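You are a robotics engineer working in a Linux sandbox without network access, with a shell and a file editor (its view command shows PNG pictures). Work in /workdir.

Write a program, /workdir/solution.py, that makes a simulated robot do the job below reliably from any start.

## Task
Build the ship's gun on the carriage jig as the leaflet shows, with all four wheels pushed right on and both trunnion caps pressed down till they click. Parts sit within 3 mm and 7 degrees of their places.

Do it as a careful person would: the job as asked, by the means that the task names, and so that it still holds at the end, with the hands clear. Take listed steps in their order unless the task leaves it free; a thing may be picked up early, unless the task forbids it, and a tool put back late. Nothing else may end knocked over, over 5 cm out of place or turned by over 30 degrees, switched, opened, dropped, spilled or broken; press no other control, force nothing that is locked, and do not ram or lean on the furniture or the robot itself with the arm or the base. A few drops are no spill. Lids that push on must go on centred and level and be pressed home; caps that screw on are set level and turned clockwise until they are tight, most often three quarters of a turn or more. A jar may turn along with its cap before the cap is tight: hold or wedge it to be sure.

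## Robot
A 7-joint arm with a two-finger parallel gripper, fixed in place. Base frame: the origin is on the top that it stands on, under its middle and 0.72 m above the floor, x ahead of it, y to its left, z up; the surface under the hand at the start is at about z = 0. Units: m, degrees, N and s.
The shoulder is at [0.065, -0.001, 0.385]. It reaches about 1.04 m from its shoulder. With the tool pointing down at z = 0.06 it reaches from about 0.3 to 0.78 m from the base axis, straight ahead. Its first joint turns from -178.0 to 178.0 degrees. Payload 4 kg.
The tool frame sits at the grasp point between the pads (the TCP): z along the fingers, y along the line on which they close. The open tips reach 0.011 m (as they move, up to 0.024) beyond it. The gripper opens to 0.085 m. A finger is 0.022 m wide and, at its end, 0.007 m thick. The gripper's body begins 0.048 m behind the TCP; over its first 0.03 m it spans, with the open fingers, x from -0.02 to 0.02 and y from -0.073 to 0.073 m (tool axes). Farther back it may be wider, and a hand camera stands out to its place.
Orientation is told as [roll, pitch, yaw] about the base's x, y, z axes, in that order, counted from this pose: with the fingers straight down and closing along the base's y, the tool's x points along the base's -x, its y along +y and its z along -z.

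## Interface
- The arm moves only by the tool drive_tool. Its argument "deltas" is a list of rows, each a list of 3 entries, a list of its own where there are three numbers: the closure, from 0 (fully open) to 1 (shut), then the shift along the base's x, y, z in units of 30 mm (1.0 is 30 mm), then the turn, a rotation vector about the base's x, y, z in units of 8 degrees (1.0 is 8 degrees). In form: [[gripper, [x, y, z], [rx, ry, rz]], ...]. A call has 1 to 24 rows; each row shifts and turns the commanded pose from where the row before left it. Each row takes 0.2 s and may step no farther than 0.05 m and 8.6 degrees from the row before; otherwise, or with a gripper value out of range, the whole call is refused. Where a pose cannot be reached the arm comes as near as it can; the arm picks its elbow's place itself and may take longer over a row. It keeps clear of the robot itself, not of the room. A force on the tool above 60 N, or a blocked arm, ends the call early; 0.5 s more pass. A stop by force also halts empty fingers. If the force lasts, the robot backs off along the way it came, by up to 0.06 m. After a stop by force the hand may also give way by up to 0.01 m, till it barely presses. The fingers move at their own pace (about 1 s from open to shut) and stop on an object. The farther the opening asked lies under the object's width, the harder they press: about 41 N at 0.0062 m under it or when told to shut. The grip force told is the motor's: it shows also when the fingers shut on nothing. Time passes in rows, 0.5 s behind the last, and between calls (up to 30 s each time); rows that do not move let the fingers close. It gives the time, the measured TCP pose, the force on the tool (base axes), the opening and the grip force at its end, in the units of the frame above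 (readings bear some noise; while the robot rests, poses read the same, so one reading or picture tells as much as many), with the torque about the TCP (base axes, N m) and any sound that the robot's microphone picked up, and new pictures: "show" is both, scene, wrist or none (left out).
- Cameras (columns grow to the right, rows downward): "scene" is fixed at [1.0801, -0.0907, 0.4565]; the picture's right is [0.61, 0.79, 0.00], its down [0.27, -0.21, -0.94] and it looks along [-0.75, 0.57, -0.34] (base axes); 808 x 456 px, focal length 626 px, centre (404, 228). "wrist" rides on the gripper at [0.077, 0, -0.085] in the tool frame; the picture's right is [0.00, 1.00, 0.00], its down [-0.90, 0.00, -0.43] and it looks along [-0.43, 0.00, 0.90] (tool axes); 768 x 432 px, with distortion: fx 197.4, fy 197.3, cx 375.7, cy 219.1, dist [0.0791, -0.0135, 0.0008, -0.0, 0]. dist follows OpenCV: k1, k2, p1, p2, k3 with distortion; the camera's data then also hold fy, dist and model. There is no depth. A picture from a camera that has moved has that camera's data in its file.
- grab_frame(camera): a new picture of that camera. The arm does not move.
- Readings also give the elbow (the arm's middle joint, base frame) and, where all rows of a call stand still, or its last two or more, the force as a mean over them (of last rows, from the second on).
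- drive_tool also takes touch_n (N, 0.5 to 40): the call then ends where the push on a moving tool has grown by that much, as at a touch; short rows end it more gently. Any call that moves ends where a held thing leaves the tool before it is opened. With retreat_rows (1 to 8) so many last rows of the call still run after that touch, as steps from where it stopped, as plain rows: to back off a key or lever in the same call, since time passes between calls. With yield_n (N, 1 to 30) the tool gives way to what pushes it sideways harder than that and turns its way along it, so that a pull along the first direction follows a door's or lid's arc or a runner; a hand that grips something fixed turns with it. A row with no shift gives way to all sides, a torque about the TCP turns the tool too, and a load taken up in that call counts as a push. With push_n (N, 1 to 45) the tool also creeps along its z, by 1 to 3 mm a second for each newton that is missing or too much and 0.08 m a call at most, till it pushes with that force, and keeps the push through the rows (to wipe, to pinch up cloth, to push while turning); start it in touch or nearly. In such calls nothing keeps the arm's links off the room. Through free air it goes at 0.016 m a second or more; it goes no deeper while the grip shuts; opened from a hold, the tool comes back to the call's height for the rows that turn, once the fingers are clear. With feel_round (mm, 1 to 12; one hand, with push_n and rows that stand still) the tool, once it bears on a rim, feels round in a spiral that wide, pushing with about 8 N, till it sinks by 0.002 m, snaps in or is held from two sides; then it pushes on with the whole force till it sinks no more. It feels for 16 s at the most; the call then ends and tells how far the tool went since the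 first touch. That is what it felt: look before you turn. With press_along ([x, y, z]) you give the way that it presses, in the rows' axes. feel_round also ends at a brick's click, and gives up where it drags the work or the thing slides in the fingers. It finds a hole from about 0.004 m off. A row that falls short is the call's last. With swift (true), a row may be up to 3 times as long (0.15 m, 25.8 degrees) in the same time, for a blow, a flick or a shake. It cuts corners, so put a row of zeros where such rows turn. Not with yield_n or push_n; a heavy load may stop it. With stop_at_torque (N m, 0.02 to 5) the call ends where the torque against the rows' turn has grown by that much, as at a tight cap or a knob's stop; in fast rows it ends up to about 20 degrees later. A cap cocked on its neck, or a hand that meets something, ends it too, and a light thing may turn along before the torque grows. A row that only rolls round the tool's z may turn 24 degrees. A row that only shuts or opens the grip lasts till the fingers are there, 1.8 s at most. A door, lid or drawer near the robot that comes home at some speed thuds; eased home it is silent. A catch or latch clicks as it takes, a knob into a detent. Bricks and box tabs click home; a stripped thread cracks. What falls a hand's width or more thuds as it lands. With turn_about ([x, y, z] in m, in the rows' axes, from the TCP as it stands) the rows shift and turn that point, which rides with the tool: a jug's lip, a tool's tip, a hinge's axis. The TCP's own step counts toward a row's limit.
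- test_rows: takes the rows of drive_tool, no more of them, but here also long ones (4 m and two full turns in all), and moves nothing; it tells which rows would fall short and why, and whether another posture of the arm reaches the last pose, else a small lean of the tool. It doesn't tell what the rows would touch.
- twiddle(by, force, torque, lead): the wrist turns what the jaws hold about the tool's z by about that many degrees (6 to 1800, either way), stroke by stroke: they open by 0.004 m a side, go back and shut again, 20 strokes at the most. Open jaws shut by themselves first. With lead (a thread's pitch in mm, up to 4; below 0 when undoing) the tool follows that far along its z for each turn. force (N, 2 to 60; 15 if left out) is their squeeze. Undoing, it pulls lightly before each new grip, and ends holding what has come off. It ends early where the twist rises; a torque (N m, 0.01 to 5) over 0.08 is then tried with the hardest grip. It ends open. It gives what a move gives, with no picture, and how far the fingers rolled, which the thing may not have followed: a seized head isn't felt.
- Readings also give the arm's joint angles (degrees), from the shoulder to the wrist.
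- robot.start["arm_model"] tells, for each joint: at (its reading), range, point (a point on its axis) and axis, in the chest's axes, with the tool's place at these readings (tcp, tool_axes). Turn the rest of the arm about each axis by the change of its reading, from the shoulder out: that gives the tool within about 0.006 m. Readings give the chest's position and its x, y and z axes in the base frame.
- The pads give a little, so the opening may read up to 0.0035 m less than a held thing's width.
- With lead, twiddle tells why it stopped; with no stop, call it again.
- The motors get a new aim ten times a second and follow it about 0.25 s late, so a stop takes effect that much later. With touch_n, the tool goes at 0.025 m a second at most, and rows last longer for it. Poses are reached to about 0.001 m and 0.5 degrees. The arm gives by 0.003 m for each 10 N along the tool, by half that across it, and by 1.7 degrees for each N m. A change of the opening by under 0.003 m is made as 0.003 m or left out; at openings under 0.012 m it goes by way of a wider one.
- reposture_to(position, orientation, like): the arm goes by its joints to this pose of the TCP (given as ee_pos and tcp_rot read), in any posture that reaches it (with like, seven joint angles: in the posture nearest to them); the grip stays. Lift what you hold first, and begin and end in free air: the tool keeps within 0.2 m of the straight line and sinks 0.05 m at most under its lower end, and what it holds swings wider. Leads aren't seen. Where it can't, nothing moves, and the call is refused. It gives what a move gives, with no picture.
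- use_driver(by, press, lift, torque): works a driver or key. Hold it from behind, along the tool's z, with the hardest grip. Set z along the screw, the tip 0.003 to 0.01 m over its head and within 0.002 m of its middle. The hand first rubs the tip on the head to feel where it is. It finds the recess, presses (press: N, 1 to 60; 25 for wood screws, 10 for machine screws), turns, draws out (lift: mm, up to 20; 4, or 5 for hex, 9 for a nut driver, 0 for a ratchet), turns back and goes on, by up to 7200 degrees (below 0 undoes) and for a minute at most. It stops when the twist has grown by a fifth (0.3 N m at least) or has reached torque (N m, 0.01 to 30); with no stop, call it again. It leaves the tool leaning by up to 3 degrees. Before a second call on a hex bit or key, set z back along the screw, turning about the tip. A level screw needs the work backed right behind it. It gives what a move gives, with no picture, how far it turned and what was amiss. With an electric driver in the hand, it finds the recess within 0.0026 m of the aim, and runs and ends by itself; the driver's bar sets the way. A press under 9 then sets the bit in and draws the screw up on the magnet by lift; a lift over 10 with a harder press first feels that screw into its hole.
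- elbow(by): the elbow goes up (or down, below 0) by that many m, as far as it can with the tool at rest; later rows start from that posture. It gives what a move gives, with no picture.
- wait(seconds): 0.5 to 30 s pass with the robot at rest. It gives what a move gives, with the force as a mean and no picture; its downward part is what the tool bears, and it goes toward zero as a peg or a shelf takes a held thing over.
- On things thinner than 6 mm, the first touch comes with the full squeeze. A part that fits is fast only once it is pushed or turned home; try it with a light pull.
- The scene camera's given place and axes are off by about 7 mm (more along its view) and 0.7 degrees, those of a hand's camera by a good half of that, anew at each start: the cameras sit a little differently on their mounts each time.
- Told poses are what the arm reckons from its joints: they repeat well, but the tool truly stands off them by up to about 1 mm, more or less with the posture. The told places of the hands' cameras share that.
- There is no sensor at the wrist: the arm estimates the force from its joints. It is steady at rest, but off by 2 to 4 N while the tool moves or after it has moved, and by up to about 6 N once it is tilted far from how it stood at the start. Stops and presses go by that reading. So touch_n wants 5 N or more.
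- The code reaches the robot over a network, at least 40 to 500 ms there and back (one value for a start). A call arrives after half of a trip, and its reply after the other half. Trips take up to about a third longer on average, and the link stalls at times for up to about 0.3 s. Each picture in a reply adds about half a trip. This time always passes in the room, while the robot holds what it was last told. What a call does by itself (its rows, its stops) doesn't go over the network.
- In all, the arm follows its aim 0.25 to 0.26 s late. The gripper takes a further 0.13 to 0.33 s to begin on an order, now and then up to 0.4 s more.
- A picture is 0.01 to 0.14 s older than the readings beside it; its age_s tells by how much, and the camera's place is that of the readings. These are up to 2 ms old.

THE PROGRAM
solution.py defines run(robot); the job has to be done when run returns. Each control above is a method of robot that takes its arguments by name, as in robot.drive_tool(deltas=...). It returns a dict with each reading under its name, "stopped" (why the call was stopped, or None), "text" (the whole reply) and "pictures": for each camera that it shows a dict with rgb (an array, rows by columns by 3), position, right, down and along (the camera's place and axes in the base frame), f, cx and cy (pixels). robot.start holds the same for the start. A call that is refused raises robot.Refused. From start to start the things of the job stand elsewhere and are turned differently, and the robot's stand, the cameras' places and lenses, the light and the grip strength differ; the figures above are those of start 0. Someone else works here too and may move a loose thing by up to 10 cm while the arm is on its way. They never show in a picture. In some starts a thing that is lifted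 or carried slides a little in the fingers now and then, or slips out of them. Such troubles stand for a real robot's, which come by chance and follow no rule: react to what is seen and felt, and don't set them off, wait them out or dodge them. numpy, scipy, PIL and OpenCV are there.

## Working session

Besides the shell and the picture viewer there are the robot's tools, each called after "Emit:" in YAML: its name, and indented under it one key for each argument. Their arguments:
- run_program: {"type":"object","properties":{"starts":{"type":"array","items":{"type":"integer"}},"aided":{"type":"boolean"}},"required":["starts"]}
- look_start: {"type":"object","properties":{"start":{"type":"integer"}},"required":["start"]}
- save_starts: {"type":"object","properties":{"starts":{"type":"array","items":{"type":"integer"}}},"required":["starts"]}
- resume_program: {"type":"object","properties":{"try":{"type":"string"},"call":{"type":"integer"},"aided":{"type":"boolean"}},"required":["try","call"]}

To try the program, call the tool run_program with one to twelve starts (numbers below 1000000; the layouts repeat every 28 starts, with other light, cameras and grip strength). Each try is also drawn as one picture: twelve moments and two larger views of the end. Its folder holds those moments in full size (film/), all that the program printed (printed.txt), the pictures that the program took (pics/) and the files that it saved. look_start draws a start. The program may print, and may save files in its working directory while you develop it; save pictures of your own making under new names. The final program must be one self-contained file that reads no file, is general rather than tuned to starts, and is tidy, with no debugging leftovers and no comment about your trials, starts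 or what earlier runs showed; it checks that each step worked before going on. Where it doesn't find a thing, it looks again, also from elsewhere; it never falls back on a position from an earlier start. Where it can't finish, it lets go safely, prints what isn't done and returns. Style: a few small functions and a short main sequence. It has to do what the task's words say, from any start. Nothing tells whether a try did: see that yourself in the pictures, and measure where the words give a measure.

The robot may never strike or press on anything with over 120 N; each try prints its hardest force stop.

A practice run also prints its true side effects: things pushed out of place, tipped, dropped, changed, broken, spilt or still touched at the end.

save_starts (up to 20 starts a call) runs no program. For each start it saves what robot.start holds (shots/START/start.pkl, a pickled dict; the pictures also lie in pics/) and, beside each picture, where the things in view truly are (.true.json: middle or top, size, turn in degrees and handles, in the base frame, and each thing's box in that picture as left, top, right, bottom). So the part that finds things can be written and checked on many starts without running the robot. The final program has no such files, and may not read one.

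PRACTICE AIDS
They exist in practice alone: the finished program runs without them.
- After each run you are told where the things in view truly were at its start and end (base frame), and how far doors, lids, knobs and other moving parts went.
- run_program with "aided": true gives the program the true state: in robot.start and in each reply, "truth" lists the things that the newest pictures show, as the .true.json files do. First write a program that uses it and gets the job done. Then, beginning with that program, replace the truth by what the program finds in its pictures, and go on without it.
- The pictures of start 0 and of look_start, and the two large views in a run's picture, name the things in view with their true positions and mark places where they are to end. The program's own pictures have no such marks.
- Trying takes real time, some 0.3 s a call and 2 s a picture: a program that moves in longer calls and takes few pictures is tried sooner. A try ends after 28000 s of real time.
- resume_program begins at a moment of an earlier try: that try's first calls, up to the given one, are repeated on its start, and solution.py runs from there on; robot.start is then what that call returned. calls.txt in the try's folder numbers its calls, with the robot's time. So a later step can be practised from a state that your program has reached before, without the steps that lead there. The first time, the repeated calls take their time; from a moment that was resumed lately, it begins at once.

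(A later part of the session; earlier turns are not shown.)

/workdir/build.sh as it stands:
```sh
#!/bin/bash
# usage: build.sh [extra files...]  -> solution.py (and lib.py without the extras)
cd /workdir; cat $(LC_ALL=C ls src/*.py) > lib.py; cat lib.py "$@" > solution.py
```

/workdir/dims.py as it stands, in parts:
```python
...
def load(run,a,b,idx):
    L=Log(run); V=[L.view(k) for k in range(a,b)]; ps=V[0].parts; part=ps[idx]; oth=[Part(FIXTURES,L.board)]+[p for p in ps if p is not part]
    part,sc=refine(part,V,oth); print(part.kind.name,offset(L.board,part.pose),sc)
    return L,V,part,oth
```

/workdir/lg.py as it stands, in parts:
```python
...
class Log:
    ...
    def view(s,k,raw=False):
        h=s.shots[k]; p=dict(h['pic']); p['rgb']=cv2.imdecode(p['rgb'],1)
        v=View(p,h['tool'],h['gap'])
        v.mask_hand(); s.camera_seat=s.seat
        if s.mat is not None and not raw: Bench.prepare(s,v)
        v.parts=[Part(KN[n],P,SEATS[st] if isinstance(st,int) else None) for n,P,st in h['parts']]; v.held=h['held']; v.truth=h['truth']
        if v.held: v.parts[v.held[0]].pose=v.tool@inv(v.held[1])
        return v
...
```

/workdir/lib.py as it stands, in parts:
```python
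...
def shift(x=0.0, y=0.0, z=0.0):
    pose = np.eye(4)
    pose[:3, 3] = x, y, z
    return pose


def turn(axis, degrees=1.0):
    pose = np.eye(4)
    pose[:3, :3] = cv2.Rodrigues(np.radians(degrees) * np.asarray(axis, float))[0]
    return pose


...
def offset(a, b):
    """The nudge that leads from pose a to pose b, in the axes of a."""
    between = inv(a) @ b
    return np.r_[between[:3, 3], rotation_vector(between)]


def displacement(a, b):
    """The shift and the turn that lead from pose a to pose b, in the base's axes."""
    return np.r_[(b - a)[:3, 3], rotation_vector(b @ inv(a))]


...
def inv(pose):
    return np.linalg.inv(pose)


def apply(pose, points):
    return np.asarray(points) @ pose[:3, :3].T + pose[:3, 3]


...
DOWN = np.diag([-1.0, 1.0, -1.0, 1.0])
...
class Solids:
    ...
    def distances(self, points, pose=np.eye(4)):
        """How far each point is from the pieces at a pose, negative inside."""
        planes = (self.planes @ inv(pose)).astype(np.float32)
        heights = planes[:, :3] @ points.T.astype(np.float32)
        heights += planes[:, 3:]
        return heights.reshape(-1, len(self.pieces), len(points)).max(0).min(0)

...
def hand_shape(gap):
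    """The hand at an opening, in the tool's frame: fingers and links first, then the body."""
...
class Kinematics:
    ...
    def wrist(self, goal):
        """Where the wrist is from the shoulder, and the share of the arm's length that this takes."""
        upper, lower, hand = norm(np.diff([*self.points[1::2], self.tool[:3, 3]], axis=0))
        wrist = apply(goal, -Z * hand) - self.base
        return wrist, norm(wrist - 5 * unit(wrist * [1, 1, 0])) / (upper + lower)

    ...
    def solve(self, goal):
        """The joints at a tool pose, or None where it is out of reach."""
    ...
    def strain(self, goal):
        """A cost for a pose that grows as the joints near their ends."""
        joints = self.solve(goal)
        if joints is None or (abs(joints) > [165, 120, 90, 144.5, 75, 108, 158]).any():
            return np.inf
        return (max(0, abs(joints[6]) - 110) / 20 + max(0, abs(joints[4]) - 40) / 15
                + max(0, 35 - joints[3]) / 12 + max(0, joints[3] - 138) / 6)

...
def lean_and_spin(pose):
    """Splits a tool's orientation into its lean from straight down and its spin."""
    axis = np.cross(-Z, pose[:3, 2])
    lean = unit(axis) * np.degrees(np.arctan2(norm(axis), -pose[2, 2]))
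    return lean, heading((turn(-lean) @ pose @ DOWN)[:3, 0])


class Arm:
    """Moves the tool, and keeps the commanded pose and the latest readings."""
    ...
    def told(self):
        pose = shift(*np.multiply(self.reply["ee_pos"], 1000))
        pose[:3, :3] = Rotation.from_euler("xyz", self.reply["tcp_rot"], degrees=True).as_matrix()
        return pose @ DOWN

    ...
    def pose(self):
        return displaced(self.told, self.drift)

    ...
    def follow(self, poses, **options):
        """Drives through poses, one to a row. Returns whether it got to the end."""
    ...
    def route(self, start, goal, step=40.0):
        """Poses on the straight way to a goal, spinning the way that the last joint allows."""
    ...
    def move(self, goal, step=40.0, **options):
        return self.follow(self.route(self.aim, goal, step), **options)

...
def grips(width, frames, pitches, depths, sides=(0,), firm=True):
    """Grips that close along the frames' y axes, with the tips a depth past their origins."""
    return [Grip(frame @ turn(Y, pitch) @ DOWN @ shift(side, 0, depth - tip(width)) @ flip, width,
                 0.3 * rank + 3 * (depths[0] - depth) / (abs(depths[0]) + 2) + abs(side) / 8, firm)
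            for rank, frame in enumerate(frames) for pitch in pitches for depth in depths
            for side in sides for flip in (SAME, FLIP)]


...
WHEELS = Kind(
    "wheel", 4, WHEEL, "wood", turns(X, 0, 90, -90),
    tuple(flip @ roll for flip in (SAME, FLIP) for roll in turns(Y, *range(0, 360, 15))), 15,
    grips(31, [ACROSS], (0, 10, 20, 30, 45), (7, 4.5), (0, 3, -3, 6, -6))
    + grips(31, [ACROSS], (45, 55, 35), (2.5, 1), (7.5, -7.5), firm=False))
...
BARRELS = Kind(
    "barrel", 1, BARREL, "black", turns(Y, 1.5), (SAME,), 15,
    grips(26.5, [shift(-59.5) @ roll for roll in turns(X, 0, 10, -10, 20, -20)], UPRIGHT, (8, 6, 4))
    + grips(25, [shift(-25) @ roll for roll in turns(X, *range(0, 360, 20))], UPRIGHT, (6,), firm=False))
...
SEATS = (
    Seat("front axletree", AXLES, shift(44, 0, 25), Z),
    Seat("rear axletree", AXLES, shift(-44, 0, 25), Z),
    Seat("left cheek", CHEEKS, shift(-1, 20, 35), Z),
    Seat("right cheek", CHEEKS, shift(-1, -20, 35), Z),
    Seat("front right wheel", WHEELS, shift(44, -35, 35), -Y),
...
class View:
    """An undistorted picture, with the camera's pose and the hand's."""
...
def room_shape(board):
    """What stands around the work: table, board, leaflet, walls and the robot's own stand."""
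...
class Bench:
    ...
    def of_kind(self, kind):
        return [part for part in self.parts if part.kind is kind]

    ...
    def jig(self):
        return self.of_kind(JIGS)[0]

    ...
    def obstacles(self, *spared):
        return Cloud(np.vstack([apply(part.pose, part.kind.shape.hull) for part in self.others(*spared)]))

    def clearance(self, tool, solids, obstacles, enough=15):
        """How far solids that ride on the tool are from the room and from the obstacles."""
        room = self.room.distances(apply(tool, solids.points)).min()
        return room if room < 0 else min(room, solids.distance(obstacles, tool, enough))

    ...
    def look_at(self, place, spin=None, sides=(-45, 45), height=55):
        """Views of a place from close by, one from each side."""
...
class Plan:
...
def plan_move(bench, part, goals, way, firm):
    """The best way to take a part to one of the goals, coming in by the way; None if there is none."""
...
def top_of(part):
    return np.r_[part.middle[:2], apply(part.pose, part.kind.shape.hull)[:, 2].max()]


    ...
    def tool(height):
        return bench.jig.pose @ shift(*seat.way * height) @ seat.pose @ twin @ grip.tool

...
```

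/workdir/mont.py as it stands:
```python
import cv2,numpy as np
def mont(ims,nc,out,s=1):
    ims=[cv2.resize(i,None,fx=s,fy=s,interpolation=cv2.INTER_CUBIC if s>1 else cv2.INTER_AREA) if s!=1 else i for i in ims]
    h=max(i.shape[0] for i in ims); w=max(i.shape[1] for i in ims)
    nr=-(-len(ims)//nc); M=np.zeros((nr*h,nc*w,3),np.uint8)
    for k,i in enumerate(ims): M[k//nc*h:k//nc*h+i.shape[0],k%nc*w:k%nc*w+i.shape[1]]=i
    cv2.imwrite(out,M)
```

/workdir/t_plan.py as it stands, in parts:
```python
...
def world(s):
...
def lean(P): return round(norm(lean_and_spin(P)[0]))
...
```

View /workdir/v/a.png

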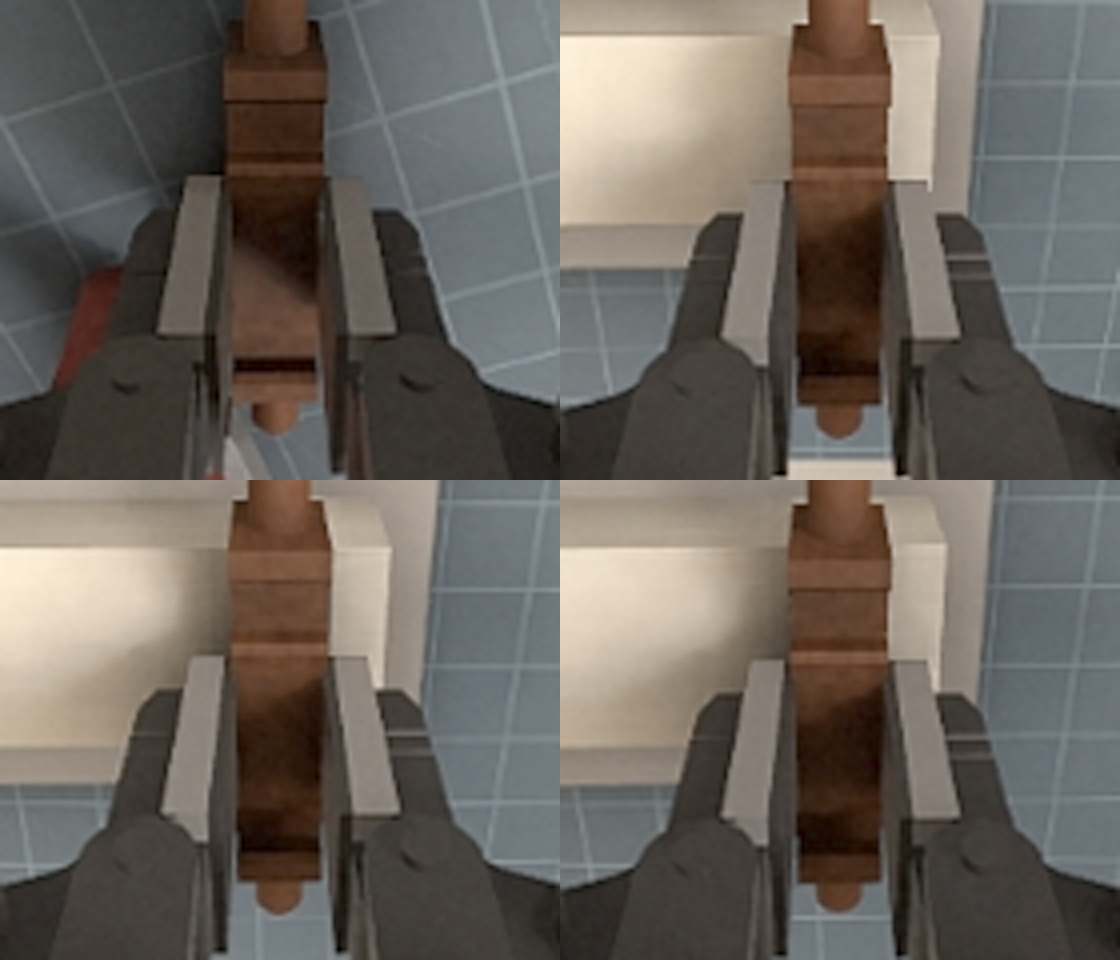

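```bash
cd /workdir && export OMP_NUM_THREADS=1 OPENBLAS_NUM_THREADS=1 && python3 - <<'E'
from lg import *
import types
L=Log('018_start6')
d=pickle.load(open('shots/6/start.pkl','rb'))
a=Arm(types.SimpleNamespace(start=d)); v=View(d['pictures']['wrist'])
M=inv(a.told)@v.told; print(M.round(4), d['pictures']['wrist'].keys(), d['pictures']['wrist']['position'], d['pictures']['wrist']['right'])
for k in range(10,60):
    h=L.shots[k]; p=dict(h['pic']); p['rgb']=np.zeros((432,768,3),np.uint8); v=View(p)
    print(k,h['call'],displacement(h['tool'],v.told@inv(M)).round(2), p.get('age_s'))
print([ (q[0],q[2],q[3].round(1).tolist()) for q in L.quiet[:40]])
E
grep -n "grab_frame" runs/018_start6/calls.txt | head -3; ls runs/018_start6 | head -20
```

```text
[[-8.000e-04 -9.026e-01 -4.305e-01  7.730e+01]
 [ 1.000e+00 -9.000e-04  2.000e-04  0.000e+00]
 [-6.000e-04 -4.305e-01  9.026e-01 -8.540e+01]
 [ 0.000e+00  0.000e+00  0.000e+00  1.000e+00]] dict_keys(['position', 'right', 'down', 'along', 'f', 'cx', 'cy', 'fy', 'dist', 'model', 'age_s', 'rgb']) [0.0415 0.4443 0.4265] [8.e-04 1.e+00 6.e-04]
10 23 [-0.68  0.27 -0.27 -0.02  0.05  0.06] 0.049
11 26 [-0.6   0.47 -0.23 -0.04 -0.03  0.  ] 0.051
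12 28 [-0.93  0.81 -0.39 -0.03  0.02 -0.03] 0.043
13 31 [-0.7   0.69 -0.11  0.04 -0.12  0.04] 0.046
14 42 [-0.75  0.67  0.3  -0.01 -0.03  0.01] 0.024
15 45 [-0.98  0.52 -0.32  0.03 -0.01 -0.01] 0.025
16 47 [-1.42  0.28 -0.58  0.03 -0.06  0.04] 0.029
17 54 [-1.18  0.39 -0.24  0.01 -0.01  0.02] 0.046
18 66 [-1.26  0.5   0.25  0.09  0.01  0.05] 0.042
19 68 [-0.88  0.28 -0.23 -0.04  0.03 -0.02] 0.03
20 70 [-0.33 -0.05 -0.22  0.   -0.02  0.05] 0.022
21 72 [-0.65 -0.41 -0.13  0.02  0.04  0.08] 0.049
22 75 [-0.7  -0.51 -0.3  -0.    0.06 -0.02] 0.052
23 91 [-0.55 -0.2  -0.23  0.05  0.01 -0.02] 0.038
24 97 [-0.77  0.57  0.04  0.02  0.03  0.09] 0.035
25 99 [-0.68  0.87  0.15 -0.03 -0.07  0.02] 0.039
26 101 [-0.76  0.38 -0.01  0.07 -0.02  0.03] 0.047
27 103 [-1.18  0.35 -0.1   0.12 -0.01  0.03] 0.03
28 105 [-1.4   0.01  0.06  0.01 -0.02  0.1 ] 0.034
29 107 [-0.86 -0.38 -0.16  0.04  0.04 -0.02] 0.049
30 109 [-0.88  0.28 -0.49  0.04  0.07  0.1 ] 0.021
31 111 [-0.34  0.78 -0.06 -0.02  0.01  0.03] 0.028
32 113 [-0.07  0.12  0.42 -0.05  0.03  0.06] 0.039
33 115 [-0.82  0.3  -0.43  0.01 -0.03  0.01] 0.043
34 117 [-0.87  0.12  0.14  0.04  0.06  0.09] 0.041
35 119 [-0.71 -0.04 -0.23  0.03  0.05  0.01] 0.034
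36 122 [-0.5  -0.22 -0.08  0.03 -0.03 -0.01] 0.042
37 132 [-1.01 -0.08  0.02 -0.03  0.02 -0.02] 0.025
38 135 [-1.33  0.29 -0.07  0.08  0.02  0.05] 0.038
39 137 [-0.9   0.48 -0.5   0.11  0.   -0.01] 0.022
40 141 [-1.23  0.49 -0.2  -0.01  0.02  0.02] 0.049
41 153 [-1.07  0.42 -0.02  0.05 -0.02  0.05] 0.034
42 155 [-1.15  0.32  0.15  0.02  0.04  0.05] 0.026
43 157 [-1.04  0.5  -0.29 -0.01  0.03 -0.01] 0.051
44 159 [-0.91  0.04 -0.11  0.06 -0.    0.03] 0.025
45 162 [-1.07 -0.03  0.03  0.08  0.08  0.  ] 0.044
46 173 [-0.84 -0.17  0.18  0.02  0.04 -0.02] 0.025
47 176 [-0.53 -0.41 -0.43 -0.01  0.07 -0.03] 0.04
48 178 [-0.61 -0.05  0.2  -0.    0.    0.05] 0.033
49 190 [-0.73 -0.3  -0.    0.    0.07  0.08] 0.021
50 192 [-1.1  -0.31 -0.39 -0.01  0.02  0.08] 0.026
51 194 [-1.03  0.02 -0.26  0.06 -0.04  0.09] 0.049
52 196 [-0.57 -0.17 -0.22 -0.02  0.06 -0.06] 0.028
53 199 [-0.62 -0.22 -0.01  0.03 -0.02  0.03] 0.047
54 206 [-0.62 -0.4  -0.09 -0.02  0.    0.03] 0.047
55 209 [-0.72 -0.24 -0.09 -0.02  0.03  0.  ] 0.052
56 211 [-0.7  -0.47  0.14  0.06  0.03  0.02] 0.049
57 213 [-1.38  0.17 -0.15  0.09 -0.05  0.04] 0.033
58 218 [-1.04  0.28 -0.19  0.06 -0.04  0.04] 0.042
59 220 [-1.2   0.14 -0.33 -0.    0.    0.03] 0.033
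[(32, 0, [-0.4, -1.4, 0.0, -0.0, 0.1, 0.2]), (33, 1, [0.1, -0.2, 0.1, -0.0, 0.1, 0.2]), (34, 0, [0.1, -0.7, 0.3, -0.0, 0.1, 0.2]), (35, 1, [-0.3, 0.3, 0.2, -0.0, 0.1, 0.2]), (36, 2, [-0.4, 0.2, 0.1, -0.0, 0.1, -0.3]), (37, 3, [0.2, -0.9, 0.1, -0.0, 0.1, -0.3]), (38, 4, [-0.2, 0.3, 0.3, 0.3, -0.4, 0.2]), (39, 5, [-0.2, 0.5, -1.0, -0.0, 0.1, 0.2]), (48, 0, [0.6, 0.2, 0.3, -0.0, -0.0, -0.1]), (49, 1, [0.8, 0.3, 0.3, -0.0, -0.0, -0.1]), (50, 2, [-0.1, -0.2, 0.5, -0.0, -0.0, -0.1]), (51, 3, [-0.0, -0.2, -0.3, -0.0, -0.0, -0.1]), (55, 0, [0.3, 0.3, -0.8, 0.1, -0.3, 0.1]), (56, 1, [-0.1, -0.8, -0.2, -0.1, 0.1, 0.1]), (57, 2, [-0.4, 0.3, -0.2, -0.2, 0.1, 0.1]), (58, 3, [-0.6, -0.0, -0.2, 0.5, -0.1, 0.1]), (59, 4, [0.1, -0.4, 0.1, -0.1, 0.1, -0.4]), (60, 5, [0.0, -0.2, 0.4, -0.0, -0.3, 0.1]), (76, 0, [4.2, 4.8, 6.4, -0.7, 0.2, 0.1]), (77, 1, [2.0, 3.0, 4.8, -0.7, 0.2, 0.1]), (78, 2, [0.0, 0.3, 2.2, 0.0, -0.0, 0.2]), (79, 3, [0.1, 0.4, 1.0, 0.0, -0.0, 0.1]), (80, 4, [0.3, 0.5, -0.2, 0.0, -0.0, -0.4]), (81, 5, [0.3, 0.5, 0.0, 0.0, -0.0, 0.2]), (83, 0, [-0.3, -0.1, 0.5, 0.0, -0.0, 0.1]), (84, 1, [-0.1, -0.1, -0.5, -0.1, -0.0, 0.1]), (85, 2, [-0.3, -0.0, 0.5, 0.0, -0.0, -0.4]), (86, 3, [-0.3, -0.1, -0.4, 0.0, -0.0, 0.2]), (87, 4, [-0.3, -0.1, -0.4, 0.0, -0.0, 0.1]), (88, 5, [0.6, 0.5, 0.7, 0.0, -0.0, 0.1]), (123, 0, [0.2, 0.5, -0.8, 1.0, -0.1, -0.0]), (124, 1, [-0.8, -0.1, -0.1, 0.2, 0.2, -0.0]), (125, 2, [0.9, -0.1, -0.2, 0.3, 0.3, -0.0]), (126, 3, [-1.0, 0.4, 0.1, 0.1, -0.5, -0.0]), (127, 4, [-0.1, -0.3, -0.0, -0.2, 0.0, -0.0]), (128, 0, [0.2, -0.6, -0.2, -0.2, 0.0, -0.0]), (129, 1, [-0.2, 0.3, -0.3, -0.2, 0.0, -0.0]), (130, 2, [-0.2, 0.2, -0.3, -0.2, 0.0, -0.0]), (138, 0, [0.4, -0.1, -0.0, -0.1, -0.0, 0.2]), (142, 0, [0.9, -0.4, -0.3, -0.1, -0.1, 0.0])]
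1:1 0.1 s grab_frame
3:3 5.9 s grab_frame
5:5 9.3 s grab_frame
calls.txt
film
film.png
pics
printed.txt
solution.py
x_jig.pkl
x_log.pkl
```

```bash
cd /workdir && cat > ex4.py <<'E'


def note(*a): pass
def run(robot):
    arm = Arm(robot)
    M = shift(77, 0, -85); M[:3, :3] = (inv(arm.told) @ View(robot.start['pictures']['wrist']).told)[:3, :3]
    def cam():
        r = robot.grab_frame(camera='wrist'); p = r['pictures']['wrist']
        c = shift(*np.multiply(p['position'], 1000)); c[:3, :3] = Rotation.from_matrix(np.transpose([p['right'], p['down'], p['along']])).as_matrix()
        return r, c @ inv(M)
    def show(tag):
        r, t = cam()
        print(tag, 'ee', displacement(arm.aim, arm.told).round(2), 'cam', displacement(arm.aim, t).round(2))
        return r
    r = show('start'); print({k: v for k, v in r.items() if k != 'pictures'})
    P = shift(340, 440, 150) @ turn(Z, 90) @ DOWN
    arm.follow(arm.route(arm.aim, P, 30) + [P]); show('far')
    for k in range(3):
        arm.reply = robot.wait(seconds=0.5); show('wait')
    for k in range(2):
        arm.follow([P]); show('same')
    for k in range(1, 5):
        arm.move(shift(z=-4 * k) @ P, 1.5); show('down')
    P = arm.aim
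    for x in (0.4, 0.8, 1.2, 1.6, 1.2, 0.8, 0.4, 0):
        arm.follow([shift(x) @ P]); show(f'x{x}')
    for x in (0.4, 0.8, 1.2, 1.6, 1.2, 0.8, 0.4, 0):
        arm.follow([shift(0, x) @ P]); show(f'y{x}')
    for k in range(4):
        Q = shift(*np.random.default_rng(k).normal(0, 40, 2), 30) @ turn(Z, 0) @ P
        arm.move(Q); arm.follow(arm.route(Q, shift(z=20) @ P, 30) + [shift(z=20) @ P]); arm.move(P, 4); show('back')
E
./build.sh ex4.py
```

```text
(no output)
```

Emit:
run_program:
  starts: [6]

```text
start 6: the program ran to its end; ended at 51 s after 70 calls; force stops 0; side effects: none; picture: runs/019_start6/film.png
truly, at the start (base frame, m): axletree middle [0.342, 0.311, 0.019], turned 31.0 degrees; carriage cheek middle [0.13, 0.234, 0.036], turned 90.0 degrees; axletree middle [0.225, 0.281, 0.019], turned 177.0 degrees; carriage cheek middle [0.185, 0.234, 0.036], turned 90.0 degrees; carriage wheel middle [0.28, 0.59, 0.024], turned 90.0 degrees; carriage wheel middle [0.28, 0.652, 0.024], turned 90.0 degrees; carriage wheel middle [0.335, 0.59, 0.024], turned 90.0 degrees; carriage wheel middle [0.335, 0.652, 0.024], turned 90.0 degrees; quoin middle [0.426, 0.361, 0.012], turned 38.0 degrees; gun barrel middle [0.16, 0.673, 0.028], turned 90.0 degrees; trunnion cap middle [0.28, 0.725, 0.021], turned 90.0 degrees; trunnion cap middle [0.335, 0.725, 0.021], turned 90.0 degrees; carriage jig middle [0.205, 0.45, 0.027], turned 90.0 degrees; gun carriage leaflet middle [-0.081, 0.559, 0.133], turned 86.0 degrees; gun carriage board middle [0.24, 0.45, 0.014], turned 90.0 degrees
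truly, at the end (base frame, m): axletree middle [0.342, 0.311, 0.019], turned 31.0 degrees; carriage cheek middle [0.13, 0.234, 0.036], turned 90.0 degrees; axletree middle [0.225, 0.281, 0.019], turned 177.0 degrees; carriage cheek middle [0.185, 0.234, 0.036], turned 90.0 degrees; carriage wheel middle [0.28, 0.59, 0.024], turned 90.0 degrees; carriage wheel middle [0.28, 0.652, 0.024], turned 90.0 degrees; carriage wheel middle [0.335, 0.59, 0.024], turned 90.0 degrees; carriage wheel middle [0.335, 0.652, 0.024], turned 90.0 degrees; quoin middle [0.426, 0.361, 0.012], turned 38.0 degrees; gun barrel middle [0.16, 0.673, 0.028], turned 90.0 degrees; trunnion cap middle [0.28, 0.725, 0.021], turned 90.0 degrees; trunnion cap middle [0.335, 0.725, 0.021], turned 90.0 degrees; gun carriage board middle [0.24, 0.45, 0.014], turned 90.0 degrees; carriage jig middle [0.205, 0.45, 0.027], turned 90.0 degrees; gun carriage leaflet middle [-0.081, 0.559, 0.133], turned 86.0 degrees
topped': None, 'text': 'taken', 'taken': ''}
far ee [ 0.4  0.8  0.3 -0.2  0.1  0.2] cam [-0.37  1.35  0.69 -0.23  0.1   0.24]
wait ee [ 0.1  0.9  0.5 -0.2  0.1  0.3] cam [-0.66  1.49  0.82 -0.21  0.11  0.3 ]
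wait ee [ 0.1  0.9  0.4 -0.2  0.1  0.3] cam [-0.66  1.48  0.81 -0.22  0.11  0.3 ]
wait ee [ 0.1  0.9  0.4 -0.2  0.1  0.3] cam [-0.56  1.48  0.81 -0.22  0.11  0.3 ]
same ee [ 0.1  0.9  0.4 -0.2  0.1  0.3] cam [-0.56  1.48  0.81 -0.22  0.11  0.3 ]
same ee [ 0.1  0.9  0.4 -0.2  0.1  0.3] cam [-0.66  1.48  0.81 -0.22  0.11  0.3 ]
down ee [-0.2  1.   0.4 -0.2  0.2  0.3] cam [-0.68  1.34  0.78 -0.24  0.13  0.29]
down ee [-0.3  1.   1.4 -0.2  0.2  0.3] cam [-0.95  1.44  1.67 -0.24  0.11  0.29]
down ee [-0.1  0.8  1.5 -0.2  0.1  0.3] cam [-0.77  1.24  1.78 -0.24  0.12  0.29]
down ee [ 0.1  1.   1.2 -0.2  0.1  0.3] cam [-0.66  1.31  1.45 -0.26  0.12  0.29]
x0.4 ee [-0.4  1.1  1.5 -0.2  0.1  0.3] cam [-1.05  1.44  1.78 -0.24  0.11  0.29]
x0.8 ee [-0.7  1.1  1.4 -0.2  0.1  0.3] cam [-1.45  1.43  1.67 -0.25  0.11  0.29]
x1.2 ee [ 0.   1.6  1.3 -0.2  0.1  0.3] cam [-0.87  1.65  1.39 -0.23  0.11  0.3 ]
x1.6 ee [-0.2  0.3  1.  -0.2  0.1  0.3] cam [-0.76  0.78  1.61 -0.22  0.12  0.29]
x1.2 ee [ 0.2  0.5  1.  -0.2  0.1  0.3] cam [-0.47  0.86  1.6  -0.23  0.11  0.3 ]
x0.8 ee [ 0.2  1.6  1.3 -0.2  0.1  0.3] cam [-0.46  2.05  1.48 -0.24  0.1   0.31]
x0.4 ee [-0.6  0.8  1.1 -0.2  0.1  0.3] cam [-1.25  1.57  1.4  -0.22  0.09  0.31]
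x0 ee [ 0.   0.8  1.2 -0.2  0.1  0.3] cam [-0.64  1.56  1.4  -0.23  0.09  0.31]
y0.4 ee [ 0.   0.4  1.1 -0.2  0.1  0.3] cam [-0.74  1.16  1.4  -0.23  0.09  0.3 ]
y0.8 ee [-0.5  1.3  1.2 -0.2  0.1  0.3] cam [-1.16  1.47  1.3  -0.22  0.1   0.31]
y1.2 ee [-0.5  0.8  1.1 -0.2  0.1  0.3] cam [-1.15  0.97  1.3  -0.22  0.1   0.3 ]
y1.6 ee [-0.5  0.4  1.1 -0.2  0.1  0.3] cam [-1.15  0.58  1.31 -0.22  0.1   0.3 ]
y1.2 ee [-0.4  0.8  1.1 -0.2  0.1  0.3] cam [-1.14  0.98  1.31 -0.22  0.1   0.3 ]
y0.8 ee [-0.4  1.2  1.1 -0.2  0.1  0.3] cam [-1.15  1.38  1.31 -0.22  0.1   0.3 ]
y0.4 ee [ 0.1  0.5  0.9 -0.2  0.1  0.3] cam [-0.67  0.97  1.   -0.22  0.11  0.3 ]
y0 ee [ 0.1  1.   0.9 -0.2  0.1  0.3] cam [-0.78  1.45  0.99 -0.23  0.11  0.31]
back ee [-0.4  0.4  0.5 -0.3  0.1  0.3] cam [-1.09  0.89  0.73 -0.27  0.11  0.32]
back ee [-0.2  0.1  1.1 -0.1  0.1 -0.2] cam [-0.98  0.72  1.13 -0.05  0.04 -0.13]
back ee [ 0.   0.9  1.1 -0.1  0.1 -0.2] cam [-0.8   1.61  1.12 -0.06  0.04 -0.12]
back ee [-0.2  0.7  1.2  0.   0.1 -0.2] cam [-0.79  1.12  1.33 -0.05  0.05 -0.13]
```

```bash
cd /workdir && export OMP_NUM_THREADS=1 OPENBLAS_NUM_THREADS=1 && ./build.sh dbg.py && python3 - <<'E'
from lg import *
for run in ('018_start0','018_start1','018_start6','018_start7'):
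    L=Log(run); A=[];B=[];C=[];R=[]
    for k,h in enumerate(L.shots):
        p=h['pic']; c=np.array(p['position'])*1000; T=h['tool']
        A.append(np.c_[T[:3,:3],np.eye(3)]); B.append(c-T[:3,3])
        R.append(T[:3,:3].T@np.transpose([p['right'],p['down'],p['along']]))
    x=np.linalg.lstsq(np.vstack(A),np.concatenate(B),rcond=None)[0]
    r=np.array([b-a@x for a,b in zip(A,B)])
    print(run,x.round(2),r.std(0).round(2), Rotation.from_matrix(R).mean().as_matrix().round(4).ravel())
    if run[-1]=='6':
        for k in list(range(0,40)): print(k, L.shots[k]['tool'][:3,3].round(), round(lean_and_spin(L.shots[k]['tool'])[1]), (B[k]-A[k][:,:3]@x[:3]).round(2))
E
```

```text
018_start0 [ 7.686e+01  1.000e-02 -8.463e+01 -8.200e-01  3.900e-01  7.800e-01] [0.25 0.25 0.26] [ 1.800e-03 -9.029e-01 -4.300e-01  1.000e+00  1.800e-03  4.000e-04
  4.000e-04 -4.300e-01  9.029e-01]
018_start1 [ 76.8   -0.   -84.38   0.4   -0.5    0.78] [0.28 0.24 0.26] [-9.000e-04 -9.024e-01 -4.309e-01  1.000e+00 -5.000e-04 -9.000e-04
  5.000e-04 -4.309e-01  9.024e-01]
018_start6 [ 7.681e+01 -1.000e-02 -8.436e+01 -6.700e-01  3.000e-01  8.800e-01] [0.19 0.18 0.22] [-3.000e-04 -9.027e-01 -4.303e-01  1.000e+00 -3.000e-04 -0.000e+00
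 -1.000e-04 -4.303e-01  9.027e-01]
0 [238. 449. 329.] 180 [-0.56  0.49  0.91]
1 [264. 483. 160.] 120 [-0.84  0.37  0.44]
2 [279. 487. 160.] 90 [-0.46  0.02  0.69]
3 [249. 267. 160.] 180 [-1.06  0.23  1.07]
4 [249. 646. 159.] 180 [-1.06  0.52  1.17]
5 [249. 457. 160.] 180 [-1.62  0.41  0.37]
6 [279. 427. 160.] -90 [-0.5   0.47  0.69]
7 [280. 427. 160.] -90 [-0.79  0.19  0.32]
8 [309. 267. 160.] 0 [-0.79  0.49  0.94]
9 [308. 647. 160.] 0 [-0.59  0.54  0.84]
10 [309. 458. 160.] 0 [-0.71  0.26  0.91]
11 [365. 361.  84.] 121 [-0.41  0.1   0.87]
12 [288. 315.  84.] 121 [-0.7   0.41  0.67]
13 [342. 313.  77.] 121 [-0.59  0.23  0.97]
14 [341. 312.  45.] 121 [-0.54  0.26  1.37]
15 [202. 494.  98.] -180 [-0.51  0.45  0.74]
16 [203. 494.  83.] 180 [-1.01  0.29  0.54]
17 [204. 494.  85.] -180 [-0.7   0.4   0.81]
18 [170. 534. 101.] 180 [-0.78  0.4   1.28]
19 [170. 444. 102.] 180 [-0.37  0.3   0.78]
20 [222. 222.  77.] -33 [-0.78  0.16  0.81]
21 [264. 244.  77.] -93 [-0.65  0.03  0.94]
22 [220. 277.  73.] -93 [-0.55 -0.03  0.74]
23 [225. 282.  48.] -93 [-0.48  0.22  0.87]
24 [254. 477. 160.] 120 [-0.55  0.39  1.14]
25 [270. 479. 161.] 90 [-0.74  0.15  1.07]
26 [238. 259. 160.] -180 [-0.29  0.31  1.05]
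27 [240. 639. 160.] -180 [-0.69  0.2   0.95]
28 [240. 450. 161.] 180 [-0.6   0.16  0.9 ]
29 [270. 420. 161.] -90 [-0.78  0.33  0.77]
30 [271. 420. 161.] -90 [-0.83  0.43  0.68]
31 [300. 260. 161.] 0 [-0.83  0.77  0.99]
32 [299. 640. 160.] 0 [-0.53  0.14  1.49]
33 [300. 450. 162.] 0 [-0.99  0.27  0.7 ]
34 [165. 317.  85.] -139 [-0.48  0.47  1.15]
35 [251. 261.  85.] -109 [-0.48  0.4   0.82]
36 [219. 305.  81.] -109 [-0.36  0.22  0.99]
37 [219. 304.  46.] -109 [-0.79  0.42  1.01]
38 [203. 406.  99.] -180 [-0.81  0.23  0.94]
39 [204. 406.  85.] -180 [-0.4   0.29  0.54]
018_start7 [ 7.635e+01 -1.000e-02 -8.350e+01  1.700e-01 -8.000e-01  9.100e-01] [0.18 0.21 0.21] [ 5.000e-04 -9.027e-01 -4.303e-01  1.000e+00  4.000e-04  4.000e-04
 -2.000e-04 -4.303e-01  9.027e-01]
```

```bash
cd /workdir && export OMP_NUM_THREADS=1 OPENBLAS_NUM_THREADS=1 && python3 - <<'E'
from lg import *
import types
R=[]
for s in range(28):
    d=pickle.load(open(f'shots/{s}/start.pkl','rb'))
    a=Arm(types.SimpleNamespace(start=d)); p=d['pictures']['wrist']; v=View(p)
    M=inv(a.told)@v.told; R.append(M[:3,3])
    print(s,M[:3,3].round(2),M[:3,2].round(4),M[:3,0].round(4),round(p['f'],1),round(lean_and_spin(a.told)[1]), (a.kinematics.tool-a.told)[:3,3].round(2), (inv(a.kinematics.tool)@v.told)[:3,3].round(2))
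print(np.mean(R,0),np.std(R,0))
E
```

```text
0 [ 77.6    0.25 -85.2 ] [-0.4305  0.0018  0.9026] [ 0.0013  1.     -0.0013] 197.4 0 [ 0.2  -0.02 -0.3 ] [ 77.8    0.27 -85.5 ]
1 [ 76.3  -0.5 -85.1] [-4.280e-01 -2.000e-04  9.038e-01] [-7.e-04  1.e+00 -0.e+00] 197.4 0 [ 0.   0.2 -0.3] [ 76.33  -0.64 -85.37]
2 [ 7.76e+01  6.00e-02 -8.55e+01] [-0.4301  0.      0.9028] [-5.e-04  1.e+00 -3.e-04] 197.4 0 [-0.11  0.1  -0.  ] [ 7.749e+01  5.000e-02 -8.550e+01]
3 [ 77.3   -0.89 -85.2 ] [-0.4306  0.001   0.9025] [ 2.e-04  1.e+00 -1.e-03] 197.4 0 [-0.    0.19 -0.  ] [ 77.35  -1.01 -85.16]
4 [ 76.8  -0.5 -85.2] [-4.312e-01 -4.000e-04  9.023e-01] [-1.e-03  1.e+00 -1.e-04] 197.4 0 [-0.1  0.  -0.1] [ 76.67  -0.44 -85.32]
5 [ 76.6   0.6 -85.3] [-4.313e-01 -3.000e-04  9.022e-01] [6.e-04 1.e+00 6.e-04] 197.4 0 [0.09 0.04 0.  ] [ 76.71   0.49 -85.28]
6 [ 77.3   0.  -85.4] [-4.305e-01  2.000e-04  9.026e-01] [-8.e-04  1.e+00 -6.e-04] 197.4 0 [ 0.29 -0.02 -0.  ] [ 7.755e+01  3.000e-02 -8.543e+01]
7 [ 76.1   -0.85 -84.3 ] [-4.313e-01  2.000e-04  9.022e-01] [-0.e+00  1.e+00 -2.e-04] 197.4 0 [-0.11 -0.13  0.  ] [ 75.93  -0.7  -84.34]
8 [ 77.3   -0.63 -85.2 ] [-4.313e-01  7.000e-04  9.022e-01] [ 1.e-04  1.e+00 -7.e-04] 197.4 0 [0.19 0.09 0.1 ] [ 77.51  -0.73 -85.08]
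9 [ 77.15  -0.45 -85.24] [-0.4296 -0.0017  0.903 ] [-5.0e-04  1.0e+00  1.6e-03] 197.4 0 [ 0.   0.  -0.1] [ 77.21  -0.54 -85.29]
10 [ 76.6   -0.73 -85.  ] [-4.310e-01  5.000e-04  9.024e-01] [0.0011 1.     0.    ] 197.4 0 [-0.32  0.14 -0.1 ] [ 76.27  -0.9  -85.11]
11 [ 76.3   0.6 -85.3] [-4.299e-01 -2.000e-04  9.029e-01] [-1.3e-03  1.0e+00 -4.0e-04] 197.4 0 [ 0.28 -0.24  0.2 ] [ 76.6    0.81 -85.08]
12 [ 76.85   1.02 -85.54] [-4.303e-01 -2.000e-04  9.027e-01] [-1.e-04  1.e+00  1.e-04] 197.4 0 [ 0.1 -0.2  0.1] [ 76.94   1.14 -85.44]
13 [ 75.75  -0.25 -85.33] [-4.299e-01  4.000e-04  9.029e-01] [ 0.e+00  1.e+00 -4.e-04] 197.4 0 [-0.01 -0.09 -0.1 ] [ 75.81  -0.15 -85.38]
14 [ 76.75  -0.97 -85.37] [-0.4307 -0.0012  0.9025] [-1.2e-03  1.0e+00  7.0e-04] 197.4 0 [-0.01 -0.21  0.1 ] [ 76.67  -0.87 -85.33]
15 [ 76.6  -0.4 -85.1] [-4.313e-01  3.000e-04  9.022e-01] [1.2e-03 1.0e+00 2.0e-04] 197.4 0 [-0.1  0.3  0.1] [ 76.44  -0.71 -85.05]
16 [ 77.5    0.25 -85.4 ] [-4.302e-01  4.000e-04  9.027e-01] [-7.e-04  1.e+00 -7.e-04] 197.4 0 [0.  0.2 0.4] [ 77.48   0.15 -85.02]
17 [ 77.3  -1.  -85.5] [-4.298e-01  3.000e-04  9.029e-01] [ 0.e+00  1.e+00 -4.e-04] 197.4 0 [-0.   0.  -0.1] [ 77.31  -0.96 -85.59]
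18 [ 76.8  -0.7 -84.9] [-4.302e-01 -9.000e-04  9.027e-01] [0.0016 1.     0.0018] 197.4 0 [ 0.06  0.02 -0.1 ] [ 76.86  -0.73 -85.  ]
19 [ 77.15   0.73 -84.83] [-4.298e-01  8.000e-04  9.029e-01] [ 1.5e-03  1.0e+00 -2.0e-04] 197.4 0 [ 0.19 -0.04 -0.1 ] [ 77.4    0.69 -84.89]
20 [ 76.2  -0.2 -85.2] [-0.4305  0.0012  0.9026] [ 9.e-04  1.e+00 -1.e-03] 197.4 0 [ 0.05 -0.18 -0.  ] [ 7.623e+01 -2.000e-02 -8.522e+01]
21 [ 77.6    0.45 -85.4 ] [-4.301e-01 -5.000e-04  9.028e-01] [5.e-04 1.e+00 8.e-04] 197.4 0 [ 0.2  0.1 -0. ] [ 77.78   0.35 -85.42]
22 [ 76.8  -0.7 -85.3] [-4.310e-01 -7.000e-04  9.024e-01] [-8.e-04  1.e+00  4.e-04] 197.4 0 [0.05 0.01 0.2 ] [ 76.79  -0.76 -85.15]
23 [ 76.2  -0.6 -85.5] [-4.317e-01  6.000e-04  9.020e-01] [-0.0012  1.     -0.0012] 197.4 0 [ 0.27 -0.06  0.1 ] [ 76.42  -0.51 -85.45]
24 [ 77.35  -0.2  -85.14] [-4.301e-01  3.000e-04  9.028e-01] [-1.2e-03  1.0e+00 -9.0e-04] 197.4 0 [ 0.2  -0.01  0.1 ] [ 77.52  -0.15 -85.06]
25 [ 76.7   1.  -85.5] [-4.288e-01  6.000e-04  9.034e-01] [-0.e+00  1.e+00 -6.e-04] 197.4 0 [-0.24 -0.1   0.  ] [ 76.47   1.07 -85.49]
26 [ 77.2   0.5 -85.4] [-0.4304 -0.0019  0.9026] [-0.001   1.      0.0016] 197.4 0 [-0.08 -0.31  0.1 ] [ 77.18   0.74 -85.24]
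27 [ 76.15   0.7  -85.27] [-0.4309  0.001   0.9024] [ 1.e-04  1.e+00 -1.e-03] 197.4 0 [ 0.   0.3 -0.1] [ 76.17   0.4  -85.35]
[ 76.85189745  -0.12138227 -85.23596948] [0.51429309 0.61771963 0.25196459]
```

```bash
cd /workdir
export OMP_NUM_THREADS=1 OPENBLAS_NUM_THREADS=1 && python3 - <<'E'
from lg import *
import types
from t_plan import world
L=Log('018_start7')
b=world(7); v=L.view(82); b.parts=v.parts; b.board=L.board; b.room=room_shape(L.board)
b.arm.aim=v.tool; b.arm.reply=dict(b.arm.reply); b.arm.reply['finger_gap']=0.045; b.arm.reply['joint angles']=b.arm.kinematics.solve(v.tool)
w=[p for p in b.parts if p.kind is WHEELS and not p.seat][0]
print(v.tool[:3,3],lean_and_spin(v.tool),w.middle)
goals=[b.jig.pose@SEATS[7].pose@t for t in WHEELS.twins]
plan=plan_move(b,w,goals,b.jig.pose[:3,1]*33,True)
spin=lean_and_spin(w.pose@plan.twin@plan.grip.tool)[1]; print(spin)
def tr(goal):
    arm=b.arm; solids=hand_shape(45); obstacles=b.obstacles()
    print('goal',goal[:3,3],lean_and_spin(goal), arm.kinematics.wrist(goal)[1], arm.kinematics.wrist(arm.aim)[1])
    for height in min(arm.aim[2, 3], goal[2, 3]) + np.array([0, 15, 30, 50, 75, 100, 140, 200]):
        up, over = (shift(z=max(0, height - end[2, 3])) @ end for end in (arm.aim, goal))
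        close = [pose for a, c in [(arm.aim, up), (up, over), (over, goal)] for pose in arm.route(a, c, 15)]
        print(round(height),min(b.clearance(p,solids,obstacles) for p in close),max(arm.kinematics.wrist(p)[1] for p in close))
    raise SystemExit
b.travel=tr
b.look_at(top_of(w),spin)
E
python3 - <<'E'
from t_plan import *
b=world(17); p=b.of_kind(BARRELS)[0]; print(offset(b.board,p.pose).round(1), p.pose[:3,3], p.pose[:3,0], apply(p.pose,(-59.5,0,0)))
for q in b.parts: print(q.kind.name, apply(inv(b.board),q.middle).round())
obs=b.obstacles(p)
for g in BARRELS.grips[:6]+[g for g in BARRELS.grips if not g.firm][:2]:
    t=p.pose@g.tool; print(t[:3,3].round(), lean(t), round(b.arm.kinematics.wrist(t)[1],3), b.arm.kinematics.strain(t), b.clearance(t,hand_shape(33),obs), b.room.distances(apply(t,hand_shape(33).points)).min())
E
```

```text
[191.2164206  447.48662285 115.10327924] (array([ 0.3134009 , -0.00572476,  0.        ]), np.float64(-179.42876353305596)) [416.72204342 657.88735717  24.76616767]
176.30358483517483
goal [362.63877462 657.89334891  95.53235157] (array([ 0., -0.,  0.]), np.float64(-123.69641516482518)) 0.9788494033463715 0.6278498956310264
96 -2.9525146 0.9788494033463715
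111 -1.8804016 0.9796381862814529
126 6.471344 0.9808508353511638
146 26.411346 0.983124258198589
171 28.776566 0.9870136262320918
196 28.776627 0.9920540138223286
236 28.776642 1.0024679359255932
296 28.776566 1.0233274182158885
[257.5 112.1  13.    8.4   9.   93.7] [142.49527096 327.91729524  22.        ] [ 0.06975647 -0.99756405  0.        ] [138.34476078 387.27235623  22.        ]
jig [ 0. 35. 18.]
axletree [  56. -142.   10.]
cheek [-216.  110.   26.]
axletree [ -93. -158.   10.]
cheek [-216.   55.   26.]
wheel [140. -40.  16.]
wheel [202. -40.  16.]
wheel [ 153. -118.   16.]
wheel [ 233. -127.   16.]
quoin [-293.   14.   12.]
barrel [258. 105.  13.]
trunnion cap [275. -40.  12.]
trunnion cap [275. -95.  12.]
[135. 387.  38.] 11 0.518 0.6679350135153944 -1.2027435 1.0930548
[135. 387.  38.] 11 0.518 2.050219760786685 -1.2027435 1.0930548
[135. 387.  40.] 11 0.517 0.6170433987939608 -1.2027435 3.0563087
[135. 387.  40.] 11 0.517 2.035840061189333 -1.2027435 3.0563087
[135. 387.  42.] 11 0.517 0.5669232362740558 -1.2027435 5.0195637
[135. 387.  42.] 11 0.517 2.0216668628503918 -1.2027435 5.0195637
[137. 353.  40.] 11 0.471 1.9432718714130355 -0.50857544 3.1515265
[137. 353.  40.] 11 0.471 2.3732708062088523 -0.50857544 3.1515265
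```

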